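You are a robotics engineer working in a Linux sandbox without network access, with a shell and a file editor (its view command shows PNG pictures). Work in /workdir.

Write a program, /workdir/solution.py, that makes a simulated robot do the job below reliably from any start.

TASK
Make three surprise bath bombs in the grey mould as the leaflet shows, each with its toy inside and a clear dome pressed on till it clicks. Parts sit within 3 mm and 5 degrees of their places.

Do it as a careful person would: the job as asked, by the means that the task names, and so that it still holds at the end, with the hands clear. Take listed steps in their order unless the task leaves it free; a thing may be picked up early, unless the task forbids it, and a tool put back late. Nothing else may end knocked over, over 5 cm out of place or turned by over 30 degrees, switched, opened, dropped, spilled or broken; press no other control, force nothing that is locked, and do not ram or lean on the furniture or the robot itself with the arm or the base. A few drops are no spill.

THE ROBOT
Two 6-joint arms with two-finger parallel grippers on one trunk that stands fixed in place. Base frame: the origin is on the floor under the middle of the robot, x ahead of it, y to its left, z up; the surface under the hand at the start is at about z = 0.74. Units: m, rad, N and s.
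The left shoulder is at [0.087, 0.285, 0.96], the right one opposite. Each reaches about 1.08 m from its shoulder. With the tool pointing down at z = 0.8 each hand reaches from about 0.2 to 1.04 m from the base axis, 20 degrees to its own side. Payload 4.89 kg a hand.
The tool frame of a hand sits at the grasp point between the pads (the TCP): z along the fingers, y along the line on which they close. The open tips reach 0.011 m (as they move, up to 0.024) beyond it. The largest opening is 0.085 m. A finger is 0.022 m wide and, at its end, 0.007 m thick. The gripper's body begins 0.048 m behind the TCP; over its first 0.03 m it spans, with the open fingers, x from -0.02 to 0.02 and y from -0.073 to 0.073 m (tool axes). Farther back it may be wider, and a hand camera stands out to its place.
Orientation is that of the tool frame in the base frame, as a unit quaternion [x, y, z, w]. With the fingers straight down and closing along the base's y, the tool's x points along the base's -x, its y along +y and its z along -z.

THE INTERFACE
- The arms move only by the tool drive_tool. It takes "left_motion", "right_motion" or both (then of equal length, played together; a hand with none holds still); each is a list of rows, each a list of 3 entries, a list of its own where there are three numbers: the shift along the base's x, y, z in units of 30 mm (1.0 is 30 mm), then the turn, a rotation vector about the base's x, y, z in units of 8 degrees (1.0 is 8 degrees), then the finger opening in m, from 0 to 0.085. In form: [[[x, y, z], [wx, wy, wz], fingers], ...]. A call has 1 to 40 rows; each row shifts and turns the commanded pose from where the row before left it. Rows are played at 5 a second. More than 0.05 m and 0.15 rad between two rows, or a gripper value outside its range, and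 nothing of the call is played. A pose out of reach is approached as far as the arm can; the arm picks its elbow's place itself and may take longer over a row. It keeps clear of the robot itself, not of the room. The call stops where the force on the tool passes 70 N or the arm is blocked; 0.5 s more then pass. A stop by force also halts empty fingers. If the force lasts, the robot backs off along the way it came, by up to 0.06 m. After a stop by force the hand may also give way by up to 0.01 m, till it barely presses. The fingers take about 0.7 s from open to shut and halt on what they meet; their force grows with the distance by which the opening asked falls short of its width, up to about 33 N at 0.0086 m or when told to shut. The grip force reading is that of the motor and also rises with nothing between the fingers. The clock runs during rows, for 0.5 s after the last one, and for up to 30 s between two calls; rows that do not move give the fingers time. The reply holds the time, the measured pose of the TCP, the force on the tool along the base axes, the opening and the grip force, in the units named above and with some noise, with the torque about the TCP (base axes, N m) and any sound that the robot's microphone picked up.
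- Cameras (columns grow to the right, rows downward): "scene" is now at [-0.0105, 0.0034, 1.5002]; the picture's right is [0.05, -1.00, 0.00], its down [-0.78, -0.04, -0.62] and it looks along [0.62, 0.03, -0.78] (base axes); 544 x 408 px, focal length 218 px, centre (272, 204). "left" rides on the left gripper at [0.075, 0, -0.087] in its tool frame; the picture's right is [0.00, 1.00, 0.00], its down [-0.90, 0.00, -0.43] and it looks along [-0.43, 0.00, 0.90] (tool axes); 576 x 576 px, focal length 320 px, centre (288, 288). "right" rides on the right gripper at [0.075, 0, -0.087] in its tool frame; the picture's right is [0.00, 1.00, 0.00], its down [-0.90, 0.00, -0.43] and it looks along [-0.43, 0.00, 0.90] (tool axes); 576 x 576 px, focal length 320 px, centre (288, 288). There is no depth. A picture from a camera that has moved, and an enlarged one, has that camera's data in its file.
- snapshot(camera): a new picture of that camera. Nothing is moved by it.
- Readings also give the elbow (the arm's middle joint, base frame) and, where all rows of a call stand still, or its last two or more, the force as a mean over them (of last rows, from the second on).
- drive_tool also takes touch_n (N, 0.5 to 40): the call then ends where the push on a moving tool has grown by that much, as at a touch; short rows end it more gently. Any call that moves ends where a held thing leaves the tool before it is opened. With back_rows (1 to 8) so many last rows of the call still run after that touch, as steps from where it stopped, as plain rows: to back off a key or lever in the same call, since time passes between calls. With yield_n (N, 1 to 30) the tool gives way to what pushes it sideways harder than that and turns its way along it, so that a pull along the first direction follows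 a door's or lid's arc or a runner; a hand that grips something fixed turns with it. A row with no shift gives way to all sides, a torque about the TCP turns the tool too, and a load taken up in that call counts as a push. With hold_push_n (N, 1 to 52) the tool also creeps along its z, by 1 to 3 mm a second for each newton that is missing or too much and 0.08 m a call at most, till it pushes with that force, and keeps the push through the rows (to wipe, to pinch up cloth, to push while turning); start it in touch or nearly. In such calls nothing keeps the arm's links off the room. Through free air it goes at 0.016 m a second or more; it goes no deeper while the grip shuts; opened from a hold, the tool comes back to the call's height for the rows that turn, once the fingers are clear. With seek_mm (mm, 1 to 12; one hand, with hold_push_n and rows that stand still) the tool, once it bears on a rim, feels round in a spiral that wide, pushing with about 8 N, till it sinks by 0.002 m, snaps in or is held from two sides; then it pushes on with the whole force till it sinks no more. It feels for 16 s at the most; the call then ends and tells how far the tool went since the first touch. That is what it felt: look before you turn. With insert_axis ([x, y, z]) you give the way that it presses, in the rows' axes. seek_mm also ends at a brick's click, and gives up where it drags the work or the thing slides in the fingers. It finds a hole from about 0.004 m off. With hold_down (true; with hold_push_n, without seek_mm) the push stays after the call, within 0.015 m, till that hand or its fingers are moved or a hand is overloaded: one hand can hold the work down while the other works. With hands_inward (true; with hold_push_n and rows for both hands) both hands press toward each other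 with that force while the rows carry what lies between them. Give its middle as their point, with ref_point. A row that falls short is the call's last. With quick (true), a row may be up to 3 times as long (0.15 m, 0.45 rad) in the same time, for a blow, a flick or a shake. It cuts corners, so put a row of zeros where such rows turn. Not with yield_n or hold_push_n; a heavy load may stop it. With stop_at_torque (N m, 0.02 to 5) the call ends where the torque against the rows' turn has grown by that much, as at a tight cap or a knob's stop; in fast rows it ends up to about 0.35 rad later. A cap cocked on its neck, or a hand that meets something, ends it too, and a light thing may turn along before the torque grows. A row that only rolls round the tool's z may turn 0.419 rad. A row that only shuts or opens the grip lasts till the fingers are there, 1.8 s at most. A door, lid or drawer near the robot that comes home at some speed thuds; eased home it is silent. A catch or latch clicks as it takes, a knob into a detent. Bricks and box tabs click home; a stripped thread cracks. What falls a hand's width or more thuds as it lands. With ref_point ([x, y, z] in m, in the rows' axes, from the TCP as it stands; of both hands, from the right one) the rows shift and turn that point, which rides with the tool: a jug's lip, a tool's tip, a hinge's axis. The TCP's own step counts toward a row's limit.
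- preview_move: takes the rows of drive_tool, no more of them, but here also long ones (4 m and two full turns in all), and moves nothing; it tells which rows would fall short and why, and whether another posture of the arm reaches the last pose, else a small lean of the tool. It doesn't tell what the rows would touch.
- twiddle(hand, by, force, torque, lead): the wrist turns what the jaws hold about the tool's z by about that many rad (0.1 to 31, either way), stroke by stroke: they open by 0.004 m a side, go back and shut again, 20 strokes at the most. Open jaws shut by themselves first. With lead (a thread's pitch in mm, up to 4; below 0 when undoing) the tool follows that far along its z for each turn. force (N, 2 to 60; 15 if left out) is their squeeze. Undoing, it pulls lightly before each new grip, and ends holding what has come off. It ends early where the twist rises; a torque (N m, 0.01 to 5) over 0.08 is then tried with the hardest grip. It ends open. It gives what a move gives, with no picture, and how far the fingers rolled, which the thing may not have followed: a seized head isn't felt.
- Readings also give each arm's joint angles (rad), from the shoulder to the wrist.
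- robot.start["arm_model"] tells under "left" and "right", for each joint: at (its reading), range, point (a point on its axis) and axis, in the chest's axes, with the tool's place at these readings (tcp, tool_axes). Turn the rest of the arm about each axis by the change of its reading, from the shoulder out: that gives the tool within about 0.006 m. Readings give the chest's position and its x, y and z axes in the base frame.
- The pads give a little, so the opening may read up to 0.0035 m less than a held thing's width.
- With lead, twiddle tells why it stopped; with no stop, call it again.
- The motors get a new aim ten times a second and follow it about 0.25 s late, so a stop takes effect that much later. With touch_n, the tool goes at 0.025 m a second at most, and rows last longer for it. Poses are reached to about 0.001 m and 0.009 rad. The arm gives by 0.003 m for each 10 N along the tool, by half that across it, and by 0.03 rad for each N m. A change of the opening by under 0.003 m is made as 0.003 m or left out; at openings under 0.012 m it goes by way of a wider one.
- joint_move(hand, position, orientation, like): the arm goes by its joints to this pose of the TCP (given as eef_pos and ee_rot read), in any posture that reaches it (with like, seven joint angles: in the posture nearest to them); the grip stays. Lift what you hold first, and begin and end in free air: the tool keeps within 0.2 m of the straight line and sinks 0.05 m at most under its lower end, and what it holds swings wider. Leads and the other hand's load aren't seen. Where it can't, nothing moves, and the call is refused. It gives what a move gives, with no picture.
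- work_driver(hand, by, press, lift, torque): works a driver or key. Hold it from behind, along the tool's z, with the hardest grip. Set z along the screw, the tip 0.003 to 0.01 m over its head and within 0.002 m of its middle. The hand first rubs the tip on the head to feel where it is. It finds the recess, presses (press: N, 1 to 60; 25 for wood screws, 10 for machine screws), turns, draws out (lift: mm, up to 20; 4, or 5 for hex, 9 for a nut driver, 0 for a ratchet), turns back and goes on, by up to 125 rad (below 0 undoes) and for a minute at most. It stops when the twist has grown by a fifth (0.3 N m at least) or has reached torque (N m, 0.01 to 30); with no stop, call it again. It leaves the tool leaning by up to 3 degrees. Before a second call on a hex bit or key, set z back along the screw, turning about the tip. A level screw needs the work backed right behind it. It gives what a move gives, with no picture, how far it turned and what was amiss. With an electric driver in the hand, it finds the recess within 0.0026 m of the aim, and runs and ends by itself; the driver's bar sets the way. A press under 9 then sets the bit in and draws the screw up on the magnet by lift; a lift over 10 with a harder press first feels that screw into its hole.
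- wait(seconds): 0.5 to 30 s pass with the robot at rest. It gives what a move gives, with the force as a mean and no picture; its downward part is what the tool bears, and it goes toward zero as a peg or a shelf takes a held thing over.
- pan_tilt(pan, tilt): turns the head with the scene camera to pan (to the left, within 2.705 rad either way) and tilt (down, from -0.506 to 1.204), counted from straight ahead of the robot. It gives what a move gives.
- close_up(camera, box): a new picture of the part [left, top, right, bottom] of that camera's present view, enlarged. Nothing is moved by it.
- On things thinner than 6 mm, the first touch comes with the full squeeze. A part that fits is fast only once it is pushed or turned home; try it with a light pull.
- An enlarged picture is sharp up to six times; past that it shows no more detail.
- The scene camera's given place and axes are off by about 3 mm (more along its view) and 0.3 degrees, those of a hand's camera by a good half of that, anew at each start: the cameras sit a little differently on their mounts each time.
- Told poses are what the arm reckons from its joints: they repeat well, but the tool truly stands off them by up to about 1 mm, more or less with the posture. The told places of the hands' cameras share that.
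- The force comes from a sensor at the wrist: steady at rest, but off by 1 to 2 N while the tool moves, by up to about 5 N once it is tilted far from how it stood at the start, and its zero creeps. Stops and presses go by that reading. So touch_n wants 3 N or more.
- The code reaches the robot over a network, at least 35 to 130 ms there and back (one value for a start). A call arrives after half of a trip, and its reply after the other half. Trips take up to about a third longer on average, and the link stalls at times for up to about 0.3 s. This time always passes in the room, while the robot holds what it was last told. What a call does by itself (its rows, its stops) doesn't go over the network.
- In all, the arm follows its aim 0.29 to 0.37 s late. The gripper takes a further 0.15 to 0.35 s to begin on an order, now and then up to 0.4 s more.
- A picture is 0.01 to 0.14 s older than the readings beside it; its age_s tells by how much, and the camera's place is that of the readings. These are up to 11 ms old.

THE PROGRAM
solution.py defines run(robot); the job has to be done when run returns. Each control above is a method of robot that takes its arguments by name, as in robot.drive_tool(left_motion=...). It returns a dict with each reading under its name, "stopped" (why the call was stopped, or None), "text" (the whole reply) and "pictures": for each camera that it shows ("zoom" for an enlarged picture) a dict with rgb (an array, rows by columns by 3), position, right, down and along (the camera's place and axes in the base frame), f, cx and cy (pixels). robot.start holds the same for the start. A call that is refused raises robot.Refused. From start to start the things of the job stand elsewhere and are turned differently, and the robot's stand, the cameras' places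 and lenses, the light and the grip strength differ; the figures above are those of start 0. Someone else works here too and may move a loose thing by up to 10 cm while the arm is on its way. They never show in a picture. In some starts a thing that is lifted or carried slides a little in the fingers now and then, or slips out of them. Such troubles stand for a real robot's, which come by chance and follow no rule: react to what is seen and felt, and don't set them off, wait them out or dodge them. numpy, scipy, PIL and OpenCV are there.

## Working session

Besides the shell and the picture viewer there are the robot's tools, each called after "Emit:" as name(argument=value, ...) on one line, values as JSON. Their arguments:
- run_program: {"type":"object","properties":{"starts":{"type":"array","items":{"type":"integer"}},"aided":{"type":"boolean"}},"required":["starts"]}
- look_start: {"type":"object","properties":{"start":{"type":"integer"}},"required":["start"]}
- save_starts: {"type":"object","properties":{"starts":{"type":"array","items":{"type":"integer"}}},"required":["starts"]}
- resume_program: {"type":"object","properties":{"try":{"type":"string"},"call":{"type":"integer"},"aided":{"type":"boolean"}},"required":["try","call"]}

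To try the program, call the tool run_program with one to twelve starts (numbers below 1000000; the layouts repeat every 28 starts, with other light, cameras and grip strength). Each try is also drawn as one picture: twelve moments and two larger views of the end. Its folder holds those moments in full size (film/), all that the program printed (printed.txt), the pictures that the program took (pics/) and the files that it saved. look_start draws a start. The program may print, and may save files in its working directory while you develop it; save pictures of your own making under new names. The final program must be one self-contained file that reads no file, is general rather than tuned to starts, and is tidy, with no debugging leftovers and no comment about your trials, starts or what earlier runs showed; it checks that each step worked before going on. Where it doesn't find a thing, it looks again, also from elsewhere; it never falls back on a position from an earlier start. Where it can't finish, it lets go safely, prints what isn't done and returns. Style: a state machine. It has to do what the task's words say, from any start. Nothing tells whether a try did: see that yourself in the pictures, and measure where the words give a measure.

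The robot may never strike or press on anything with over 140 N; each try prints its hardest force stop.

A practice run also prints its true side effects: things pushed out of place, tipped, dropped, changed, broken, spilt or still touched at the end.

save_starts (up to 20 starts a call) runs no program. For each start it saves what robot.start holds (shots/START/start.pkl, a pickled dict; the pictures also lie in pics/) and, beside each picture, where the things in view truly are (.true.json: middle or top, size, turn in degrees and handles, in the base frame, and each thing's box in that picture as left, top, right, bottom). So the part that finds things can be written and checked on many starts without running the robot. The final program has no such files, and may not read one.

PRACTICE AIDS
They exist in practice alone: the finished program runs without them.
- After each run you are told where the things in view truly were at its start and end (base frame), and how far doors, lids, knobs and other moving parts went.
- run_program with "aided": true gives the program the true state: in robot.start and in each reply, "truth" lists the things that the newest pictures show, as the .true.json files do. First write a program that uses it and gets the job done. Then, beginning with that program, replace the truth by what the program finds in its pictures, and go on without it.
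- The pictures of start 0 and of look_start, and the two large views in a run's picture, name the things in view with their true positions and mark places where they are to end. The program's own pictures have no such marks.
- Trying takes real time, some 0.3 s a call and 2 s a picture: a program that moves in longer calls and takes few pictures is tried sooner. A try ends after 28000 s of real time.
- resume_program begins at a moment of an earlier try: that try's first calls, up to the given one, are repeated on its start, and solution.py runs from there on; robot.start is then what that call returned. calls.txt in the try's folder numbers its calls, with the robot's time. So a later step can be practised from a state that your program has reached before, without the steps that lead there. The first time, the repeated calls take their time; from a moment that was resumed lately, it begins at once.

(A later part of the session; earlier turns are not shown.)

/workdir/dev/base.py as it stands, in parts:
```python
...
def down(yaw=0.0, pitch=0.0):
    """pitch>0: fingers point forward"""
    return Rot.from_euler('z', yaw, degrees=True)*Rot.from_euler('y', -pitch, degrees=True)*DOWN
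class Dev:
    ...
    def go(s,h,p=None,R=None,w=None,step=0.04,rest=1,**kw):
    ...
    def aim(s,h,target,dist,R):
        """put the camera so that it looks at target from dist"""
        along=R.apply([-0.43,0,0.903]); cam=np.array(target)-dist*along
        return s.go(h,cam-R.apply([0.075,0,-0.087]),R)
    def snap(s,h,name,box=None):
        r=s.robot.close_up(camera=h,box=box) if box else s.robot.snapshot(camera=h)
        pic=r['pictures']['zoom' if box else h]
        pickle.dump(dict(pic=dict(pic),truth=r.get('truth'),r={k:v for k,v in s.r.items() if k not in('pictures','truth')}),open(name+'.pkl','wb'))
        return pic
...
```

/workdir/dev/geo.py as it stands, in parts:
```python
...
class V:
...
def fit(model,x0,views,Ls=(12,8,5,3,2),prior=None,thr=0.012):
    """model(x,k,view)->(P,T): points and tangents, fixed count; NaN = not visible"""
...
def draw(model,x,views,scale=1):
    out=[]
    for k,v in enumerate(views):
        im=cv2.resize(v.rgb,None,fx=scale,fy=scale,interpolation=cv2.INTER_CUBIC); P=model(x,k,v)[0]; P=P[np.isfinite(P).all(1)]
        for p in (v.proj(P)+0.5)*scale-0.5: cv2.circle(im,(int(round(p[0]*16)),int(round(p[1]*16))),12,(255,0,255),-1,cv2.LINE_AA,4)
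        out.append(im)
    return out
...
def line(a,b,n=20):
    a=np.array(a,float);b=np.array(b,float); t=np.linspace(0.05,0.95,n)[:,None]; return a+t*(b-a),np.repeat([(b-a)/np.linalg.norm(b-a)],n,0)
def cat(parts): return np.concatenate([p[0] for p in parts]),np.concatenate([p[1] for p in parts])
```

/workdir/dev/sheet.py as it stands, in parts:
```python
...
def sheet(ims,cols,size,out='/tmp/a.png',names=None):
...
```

View /tmp/a.png

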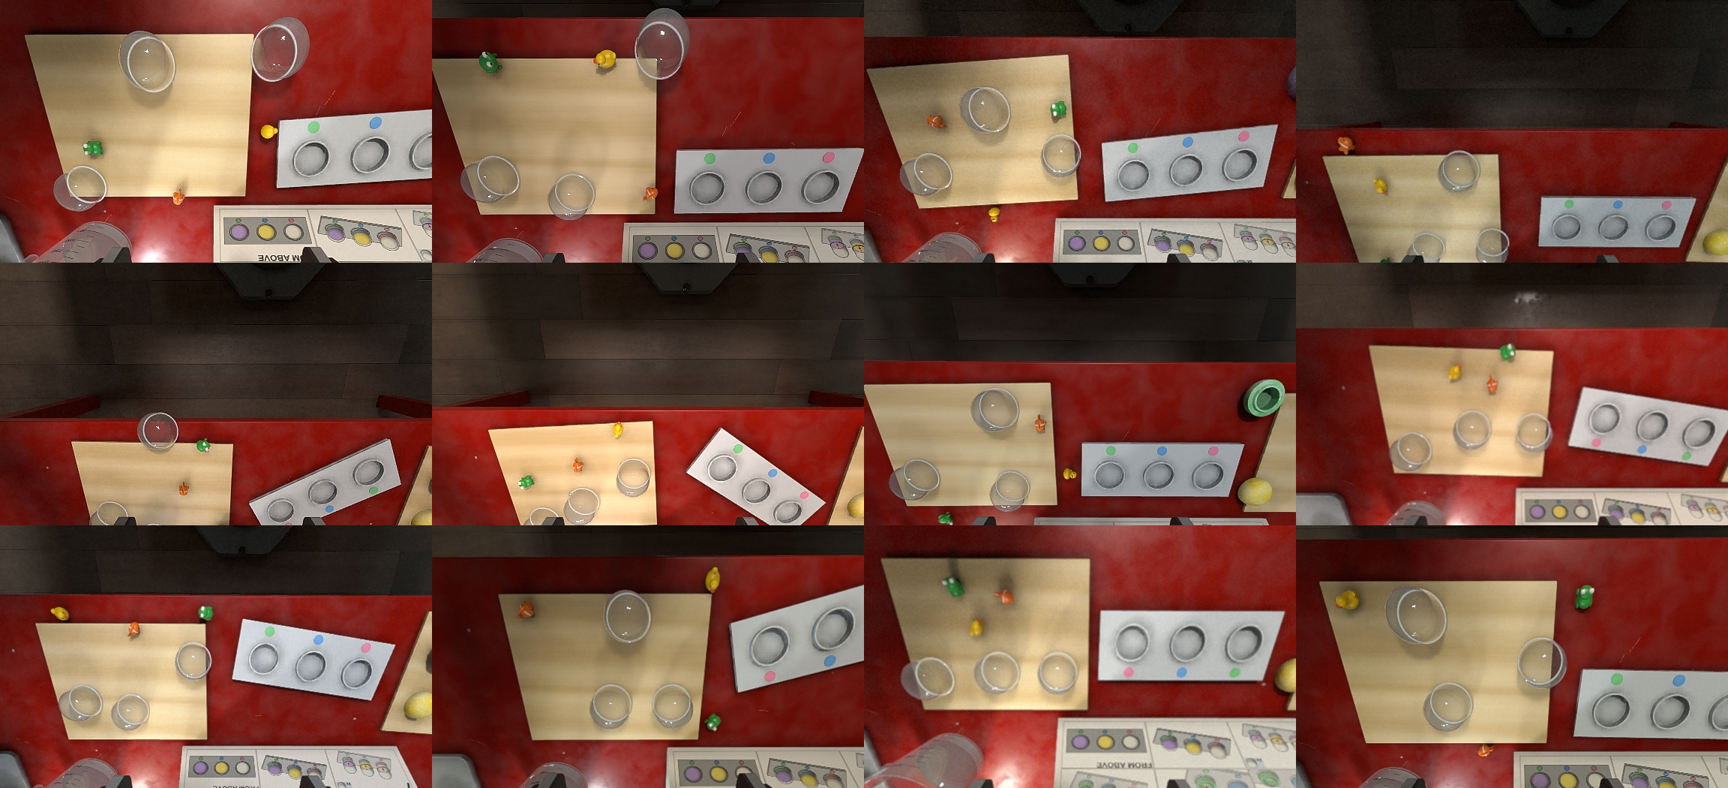

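```bash
cd /workdir; cat > dev/fit_pad.py <<'EOF'
import sys; sys.path.insert(0,'/workdir/dev')
from geo import *; from sheet import sheet
np.set_printoptions(precision=2,suppress=True,linewidth=150)
D='/workdir/runs/005_start7/'
vs=[V(D+'fing_%d.pkl'%w) for w in(85,70,50,30)]
for f in ['fing_85','fing_50']+['mould_%d'%i for i in range(5)]:
    v=V(D+f+'.pkl'); r=v.d['r']; R=Rot.from_quat(r['left_ee_rot']); print(f,R.inv().apply(v.eye-r['left_eef_pos'])*1000,R.inv().apply(v.A[2])*100, r['left_width'])
def tip(w): return 11+(np.sqrt(57.15**2-(w/2-4.9)**2)-43.0)*0.94
def model(x,k,v):
    r=v.d['r']; R=Rot.from_quat(r['left_ee_rot']); w=r['left_width']*1000+x[5]; t=tip(w); rad=x[3]; hw=11; parts=[]
    for s in(1,-1):
        y=s*w/2
        parts+=[line([-hw,y,t-rad-1],[-hw,y,t-30],25),line([-hw+rad,y,t],[hw-rad,y,t],12),line([hw,y,t-rad-1],[hw,y,t-30],25)]
        a=np.radians(x[4]); parts.append(line([hw-rad+rad*np.cos(a),y+s*1,t-rad+rad*np.sin(a)],[hw-rad+rad*np.cos(a),y+s*6,t-rad+rad*np.sin(a)],10))
        a=np.linspace(0.1,1.5,8); parts.append((np.stack([-hw+rad-rad*np.cos(a),y+0*a,t-rad+rad*np.sin(a)],1),np.stack([np.sin(a),0*a,np.cos(a)],1)))
    P,T=cat(parts); return R.apply(P+x[:3])/1000+r['left_eef_pos'],R.apply(T)
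x=fit(model,[0,3,0,5,30,0],vs,Ls=(8,6,4,3,2),prior=lambda x:np.r_[(x[4]-30)*10,x[5]*.3]); print(x)
sheet([i[180:800] for i in draw(model,x,vs,2)[1:3]],1,1152)
from PIL import Image
ims=draw(model,x,vs,3); Image.fromarray(np.hstack([ims[1][380:1100,50:550],ims[2][380:1100,250:700],ims[2][380:1100,1100:1600]])).save('/tmp/a.png')
EOF
python3 dev/fit_pad.py
cat dev/base.py > solution.py; cat >> solution.py <<'EOF'
def run(robot):
    d=Dev(robot)
    d.go('left',[0.5,0.2,1.0],down(),w=0.03)
    d.go('right',[0.5,-0.2,1.05],down()); d.aim('right',[0.48,0.2,1.07],0.35,down(90,64.6)); d.snap('right','side',[130,130,446,446])
    d.go('left',None,down(90)); d.snap('right','front',[130,130,446,446])
    d.go('left',None,w=0.07,rest=3); d.snap('right','front70',[130,130,446,446])
    d.go('right',[0.5,-0.3,1.0],down())
    for rows in ([[[0,0,0],[0,0,25],0.08]],[[[0,0,-5],[0,-8,0],0.08]],[[[-3,0,-7],[0,-9,0],0.08]],[[[0,0,-7],[0,7,0],0.08]],[[[0,0,-7],[8,0,0],0.08]],[[[0,0,-7],[-8,0,0],0.08]]):
        r=robot.preview_move(right_motion=rows); print(rows,{k:v for k,v in r.items() if k!='truth'})
    print(robot.snapshot(camera='right').keys(), robot.close_up(camera='right',box=[0,0,100,100]).keys())
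    try: print(robot.close_up(camera='right',box=[-20,10.5,80,110.5])['text'])
    except Exception as e: print(repr(e))
EOF
```

```text
fing_85 [ 74.76   1.   -87.5 ] [-43.05   0.02  90.26] 0.0852
fing_50 [ 74.76   1.   -87.5 ] [-43.05   0.02  90.26] 0.0503
mould_0 [ 75.08   0.79 -87.73] [-43.17   0.08  90.2 ] 0.0852
mould_1 [ 74.75   0.55 -87.2 ] [-43.16   0.05  90.21] 0.0852
mould_2 [ 75.02   0.58 -86.99] [-43.27   0.07  90.15] 0.0852
mould_3 [ 75.86   0.57 -87.2 ] [-43.13   0.12  90.22] 0.0852
mould_4 [ 74.54   0.5  -87.11] [-43.23  -0.03  90.17] 0.0852
med res 0.23437528604318697 0.9595015576323987
[ 0.84  2.92 -1.15  4.75 30.   -0.08]
```

View /tmp/a.png

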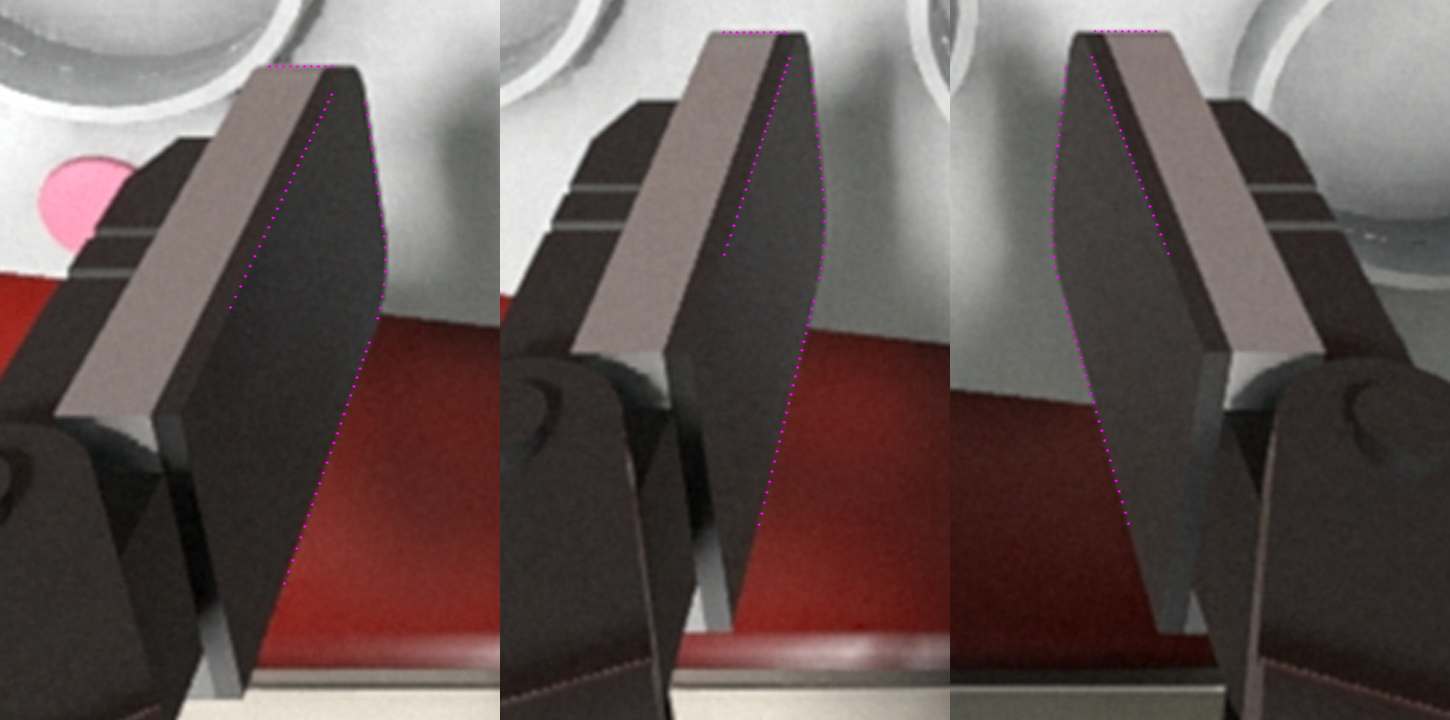

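Emit:
run_program(starts=[2])

```text
start 2: the program ran to its end; ended at 17 s after 18 calls; force stops 0; side effects: none; picture: runs/009_start2/film.png
truly, at the start (base frame, m): three cup mould middle [0.543, -0.018, 0.749], turned -84.0 degrees; lower shell middle [0.476, 0.187, 0.761], turned -90.0 degrees; tiny toy duck middle [0.625, -0.321, 0.752], turned 3.0 degrees; upper shell middle [0.578, 0.29, 0.759], turned 122.0 degrees; lower shell middle [0.534, 0.373, 0.761], turned 38.0 degrees; tiny toy fish middle [0.482, -0.379, 0.758], turned -118.0 degrees; upper shell middle [0.561, 0.184, 0.759], turned -172.0 degrees; lower shell middle [0.495, 0.294, 0.761], turned -76.0 degrees; tiny toy frog middle [0.464, -0.208, 0.758], turned -81.0 degrees; upper shell middle [0.426, 0.128, 0.752], turned -42.0 degrees; mould dome middle [0.526, -0.207, 0.773], turned 95.0 degrees; mould dome middle [0.466, -0.305, 0.773], turned 165.0 degrees; mould dome middle [0.554, -0.406, 0.773], turned -86.0 degrees; kitchen scale tare button middle [0.667, 0.39, 0.759], slid to -0.0 (shut 0.0, open 0.002); kitchen scale middle [0.753, 0.445, 0.749], turned -90.0 degrees; leaflet middle [0.732, -0.01, 0.873], turned -90.0 degrees
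truly, at the end (base frame, m): three cup mould middle [0.543, -0.018, 0.749], turned -84.0 degrees; lower shell middle [0.476, 0.187, 0.761], turned -90.0 degrees; tiny toy duck middle [0.625, -0.321, 0.752], turned 3.0 degrees; upper shell middle [0.578, 0.29, 0.759], turned 122.0 degrees; lower shell middle [0.534, 0.373, 0.761], turned 38.0 degrees; tiny toy fish middle [0.482, -0.379, 0.758], turned -118.0 degrees; upper shell middle [0.561, 0.184, 0.759], turned -172.0 degrees; lower shell middle [0.495, 0.294, 0.761], turned -76.0 degrees; tiny toy frog middle [0.464, -0.208, 0.758], turned -81.0 degrees; upper shell middle [0.426, 0.128, 0.752], turned -42.0 degrees; mould dome middle [0.526, -0.207, 0.773], turned 95.0 degrees; mould dome middle [0.466, -0.305, 0.773], turned 165.0 degrees; mould dome middle [0.554, -0.406, 0.773], turned -86.0 degrees; toy and dome board middle [0.508, -0.321, 0.744], turned -86.0 degrees; shell board middle [0.498, 0.286, 0.744], turned -90.0 degrees; measuring jug middle [0.715, -0.425, 0.812], turned -90.0 degrees
truly, parts that move: kitchen scale tare button slides from 0 (shut) to 2 (open) mm: -0 at the start, -0 to -0 on the way, -0 at the end
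[[[0, 0, 0], [0, 0, 25], 0.08]] {'stopped': None, 'text': 'right hand would fall short: row 1 (row 1: joint 6 at its end (1 is at the shoulder); short by 0.002 m and 0.454 rad; another posture of the arm reaches the last pose)', 'right hand would fall short': 'row 1 (row 1: joint 6 at its end (1 is at the shoulder); short by 0.002 m and 0.454 rad; another posture of the arm reaches the last pose)', 'pictures': {}}
[[[0, 0, -5], [0, -8, 0], 0.08]] {'stopped': None, 'text': 'every row is in reach', 'every row is in reach': '', 'pictures': {}}
[[[-3, 0, -7], [0, -9, 0], 0.08]] {'stopped': None, 'text': "right hand would fall short: row 1 (row 1: the arm would meet the robot's body; short by 0.099 m and 0.541 rad; no clear posture reaches the last pose from here; it does with the tool turned by [-0.087, 0.0, -0.244] rad about the base axes)", 'right hand would fall short': "row 1 (row 1: the arm would meet the robot's body; short by 0.099 m and 0.541 rad; no clear posture reaches the last pose from here; it does with the tool turned by [-0.087, 0.0, -0.244] rad about the base axes)", 'pictures': {}}
[[[0, 0, -7], [0, 7, 0], 0.08]] {'stopped': None, 'text': 'every row is in reach', 'every row is in reach': '', 'pictures': {}}
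[[[0, 0, -7], [8, 0, 0], 0.08]] {'stopped': None, 'text': 'every row is in reach', 'every row is in reach': '', 'pictures': {}}
[[[0, 0, -7], [-8, 0, 0], 0.08]] {'stopped': None, 'text': 'every row is in reach', 'every row is in reach': '', 'pictures': {}}
dict_keys(['stopped', 'text', 'taken', 'pictures']) dict_keys(['stopped', 'text', '5.76 times; it has an f, cx and cy of its own', 'pictures'])
Refused('-20 is not a number from 0 to 576')
```

```bash
cd /workdir; ls; ls dev src runs; cat dev/base.py; cat dev/sheet.py; cat dev/geo.py
```

```text
dev
pics
runs
shots
solution.py
src
start0
dev:
base.py
fit_leaf.py
fit_mould.py
fit_pad.py
fit_rev.py
fit_rev2.py
fit_toy.py
geo.py
sheet.py
stats.py
toys.pkl

runs:
001_start0
003_start0
004_start8
005_start7
006_start7
007_start11
009_start2

src:
import numpy as np, cv2, pickle, time
from scipy.spatial.transform import Rotation as Rot
DOWN = Rot.from_quat([0,1,0,0])
def down(yaw=0.0, pitch=0.0):
    """pitch>0: fingers point forward"""
    return Rot.from_euler('z', yaw, degrees=True)*Rot.from_euler('y', -pitch, degrees=True)*DOWN
class Dev:
    def __init__(s, robot):
        s.robot=robot; s.r=robot.start; s.n=0
        s.p={h:np.array(s.r[h+'_eef_pos']) for h in('left','right')}
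        s.R={h:Rot.from_quat(s.r[h+'_ee_rot']) for h in('left','right')}
        s.w={h:min(0.085,s.r[h+'_width']) for h in('left','right')}
        s.truth=s.r.get('truth')
    def go(s,h,p=None,R=None,w=None,step=0.04,rest=1,**kw):
        p=s.p[h] if p is None else np.array(p,float); R=s.R[h] if R is None else R; w=s.w[h] if w is None else w
        d=p-s.p[h]; rv=(R*s.R[h].inv()).as_rotvec()
        n=int(max(1,np.ceil(np.linalg.norm(d)/step),np.ceil(np.linalg.norm(rv)/0.13)))
        rows=[[list(d/n/0.03),list(np.degrees(rv)/n/8),w]]*n+[[[0,0,0],[0,0,0],w]]*rest
        while rows:
            s.r=s.robot.drive_tool(**{h+'_motion':rows[:40]},**kw); rows=rows[40:]
            if s.r['stopped']: break
        s.w[h]=w
        if s.r['stopped']:
            s.p[h]=np.array(s.r[h+'_eef_pos']); s.R[h]=Rot.from_quat(s.r[h+'_ee_rot'])
        else: s.p[h]=p; s.R[h]=R
        return s.r
    def show(s,h,tag=''):
        r=s.r; print(tag,'t',r['time_s'],'pos',r[h+'_eef_pos'],'F',r[h+'_contact_force'],'T',r[h+'_ft_torque'],'w',r[h+'_width'],'gf',r[h+'_grasp_force'],[l[:60] for l in r['text'].split('\n') if not l.startswith(('left joints','right joints','left_','right_','time_s','chest','head'))])
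    def aim(s,h,target,dist,R):
        """put the camera so that it looks at target from dist"""
        along=R.apply([-0.43,0,0.903]); cam=np.array(target)-dist*along
        return s.go(h,cam-R.apply([0.075,0,-0.087]),R)
    def snap(s,h,name,box=None):
        r=s.robot.close_up(camera=h,box=box) if box else s.robot.snapshot(camera=h)
        pic=r['pictures']['zoom' if box else h]
        pickle.dump(dict(pic=dict(pic),truth=r.get('truth'),r={k:v for k,v in s.r.items() if k not in('pictures','truth')}),open(name+'.pkl','wb'))
        return pic
    def find(s,name):
        return [t for t in s.truth if name in t['name']]
def tip(w): return 0.011+(np.sqrt(57.15**2-(w*500-4.9)**2)-43.0)*0.001*0.94
def brief(T,*names):
    return '; '.join('%s %s y%d t%d'%(t['name'],t['centre'],t['yaw'],t['tilt']) for t in T if any(n in t['name'] for n in names))
import sys,pickle,numpy as np,cv2
from PIL import Image, ImageDraw
def load(f):
    if f.endswith('.pkl'): return pickle.load(open(f,'rb'))['pic']['rgb']
    return np.array(Image.open(f).convert('RGB'))
def sheet(ims,cols,size,out='/tmp/a.png',names=None):
    rows=(len(ims)+cols-1)//cols
    W=Image.new('RGB',(cols*size,rows*size))
    for i,a in enumerate(ims):
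        im=Image.fromarray(np.ascontiguousarray(a)); s=size/max(im.size)
        im=im.resize((int(im.size[0]*s),int(im.size[1]*s)),Image.LANCZOS)
        if names: ImageDraw.Draw(im).text((3,3),names[i],fill=(255,255,0))
        W.paste(im,((i%cols)*size,(i//cols)*size))
    W.save(out)
if __name__=='__main__':
    fs=sys.argv[3:]
    sheet([load(f) for f in fs],int(sys.argv[1]),int(sys.argv[2]),names=[f.split('/')[-1] for f in fs])
"""offline dimension fitting"""
import numpy as np, cv2, pickle
from scipy.spatial.transform import Rotation as Rot
from scipy.optimize import least_squares
from scipy.ndimage import map_coordinates
class V:
    def __init__(s,f):
        d=pickle.load(open(f,'rb')); p=d['pic']; s.d=d
        s.rgb=p['rgb']; s.eye=np.array(p['position'],float)
        A=np.array([p['right'],p['down'],p['along']],float); u,_,vt=np.linalg.svd(A); s.A=u@vt
        s.f=p['f']; s.c=np.array([p['cx'],p['cy']])-0.5
        s.F=cv2.GaussianBlur(np.sqrt(s.rgb.astype(np.float32)/255),(0,0),0.8)
    def proj(s,P):
        q=(P-s.eye)@s.A.T; return q[...,:2]/q[...,2:]*s.f+s.c
    def ray(s,px):
        px=np.asarray(px,float); d=np.concatenate([(px-s.c)/s.f,np.ones(px.shape[:-1]+(1,))],-1)@s.A; return d/np.linalg.norm(d,axis=-1,keepdims=True)
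    def edges(s,px,n,L):
        t=np.arange(-L-1,L+1.01,0.5); tg=np.stack([-n[:,1],n[:,0]],1)
        prof=0
        for o in(-2,-1,0,1,2):
            S=(px+o*tg)[:,None]+t[None,:,None]*n[:,None]
            prof=prof+np.stack([map_coordinates(s.F[...,c],[S[...,1],S[...,0]],order=1,mode='nearest') for c in range(3)],-1)/5
        g=np.linalg.norm(prof[:,2:]-prof[:,:-2],axis=-1); tt=t[1:-1]
        k=np.clip(np.argmax(g*np.exp(-0.5*(tt/L)**2),1),1,len(tt)-2); i=np.arange(len(px))
        a,b,c=g[i,k-1],g[i,k],g[i,k+1]
        off=tt[k]+0.5*np.clip(0.5*(a-c)/(a-2*b+c-1e-9),-1,1)
        h,w=s.rgb.shape[:2]; ins=(px[:,0]>3)&(px[:,0]<w-4)&(px[:,1]>3)&(px[:,1]<h-4)
        return off,b*ins
def fit(model,x0,views,Ls=(12,8,5,3,2),prior=None,thr=0.012):
    """model(x,k,view)->(P,T): points and tangents, fixed count; NaN = not visible"""
    x=np.array(x0,float)
    for L in Ls:
        obs=[]
        for k,v in enumerate(views):
            P,T=model(x,k,v); ok=np.isfinite(P).all(1); P=np.nan_to_num(P)
            px=v.proj(P); t=v.proj(P+T*1e-4)-px; t/=np.linalg.norm(t,axis=1,keepdims=True)+1e-12; n=np.stack([t[:,1],-t[:,0]],1)
            off,st=v.edges(px,n,L); obs.append((px+off[:,None]*n,n,ok*np.clip((st-thr)/thr,0,1)))
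        def res(x):
            r=[np.nan_to_num(((v.proj(model(x,k,v)[0])-o[0])*o[1]).sum(1))*o[2] for k,(v,o) in enumerate(zip(views,obs))]
            return np.concatenate(r+([prior(x)] if prior else []))
        x=least_squares(res,x,loss='cauchy',f_scale=max(0.5,L/5),diff_step=None,max_nfev=15).x
    r=res(x); print('med res',np.median(np.abs(r[r!=0])),(r!=0).mean())
    return x
def draw(model,x,views,scale=1):
    out=[]
    for k,v in enumerate(views):
        im=cv2.resize(v.rgb,None,fx=scale,fy=scale,interpolation=cv2.INTER_CUBIC); P=model(x,k,v)[0]; P=P[np.isfinite(P).all(1)]
        for p in (v.proj(P)+0.5)*scale-0.5: cv2.circle(im,(int(round(p[0]*16)),int(round(p[1]*16))),12,(255,0,255),-1,cv2.LINE_AA,4)
        out.append(im)
    return out
def circ(c,r,n=60):
    a=np.linspace(0,2*np.pi,n,endpoint=False); return np.array(c)+r*np.stack([np.cos(a),np.sin(a),0*a],1),np.stack([-np.sin(a),np.cos(a),0*a],1)
def line(a,b,n=20):
    a=np.array(a,float);b=np.array(b,float); t=np.linspace(0.05,0.95,n)[:,None]; return a+t*(b-a),np.repeat([(b-a)/np.linalg.norm(b-a)],n,0)
def cat(parts): return np.concatenate([p[0] for p in parts]),np.concatenate([p[1] for p in parts])
```

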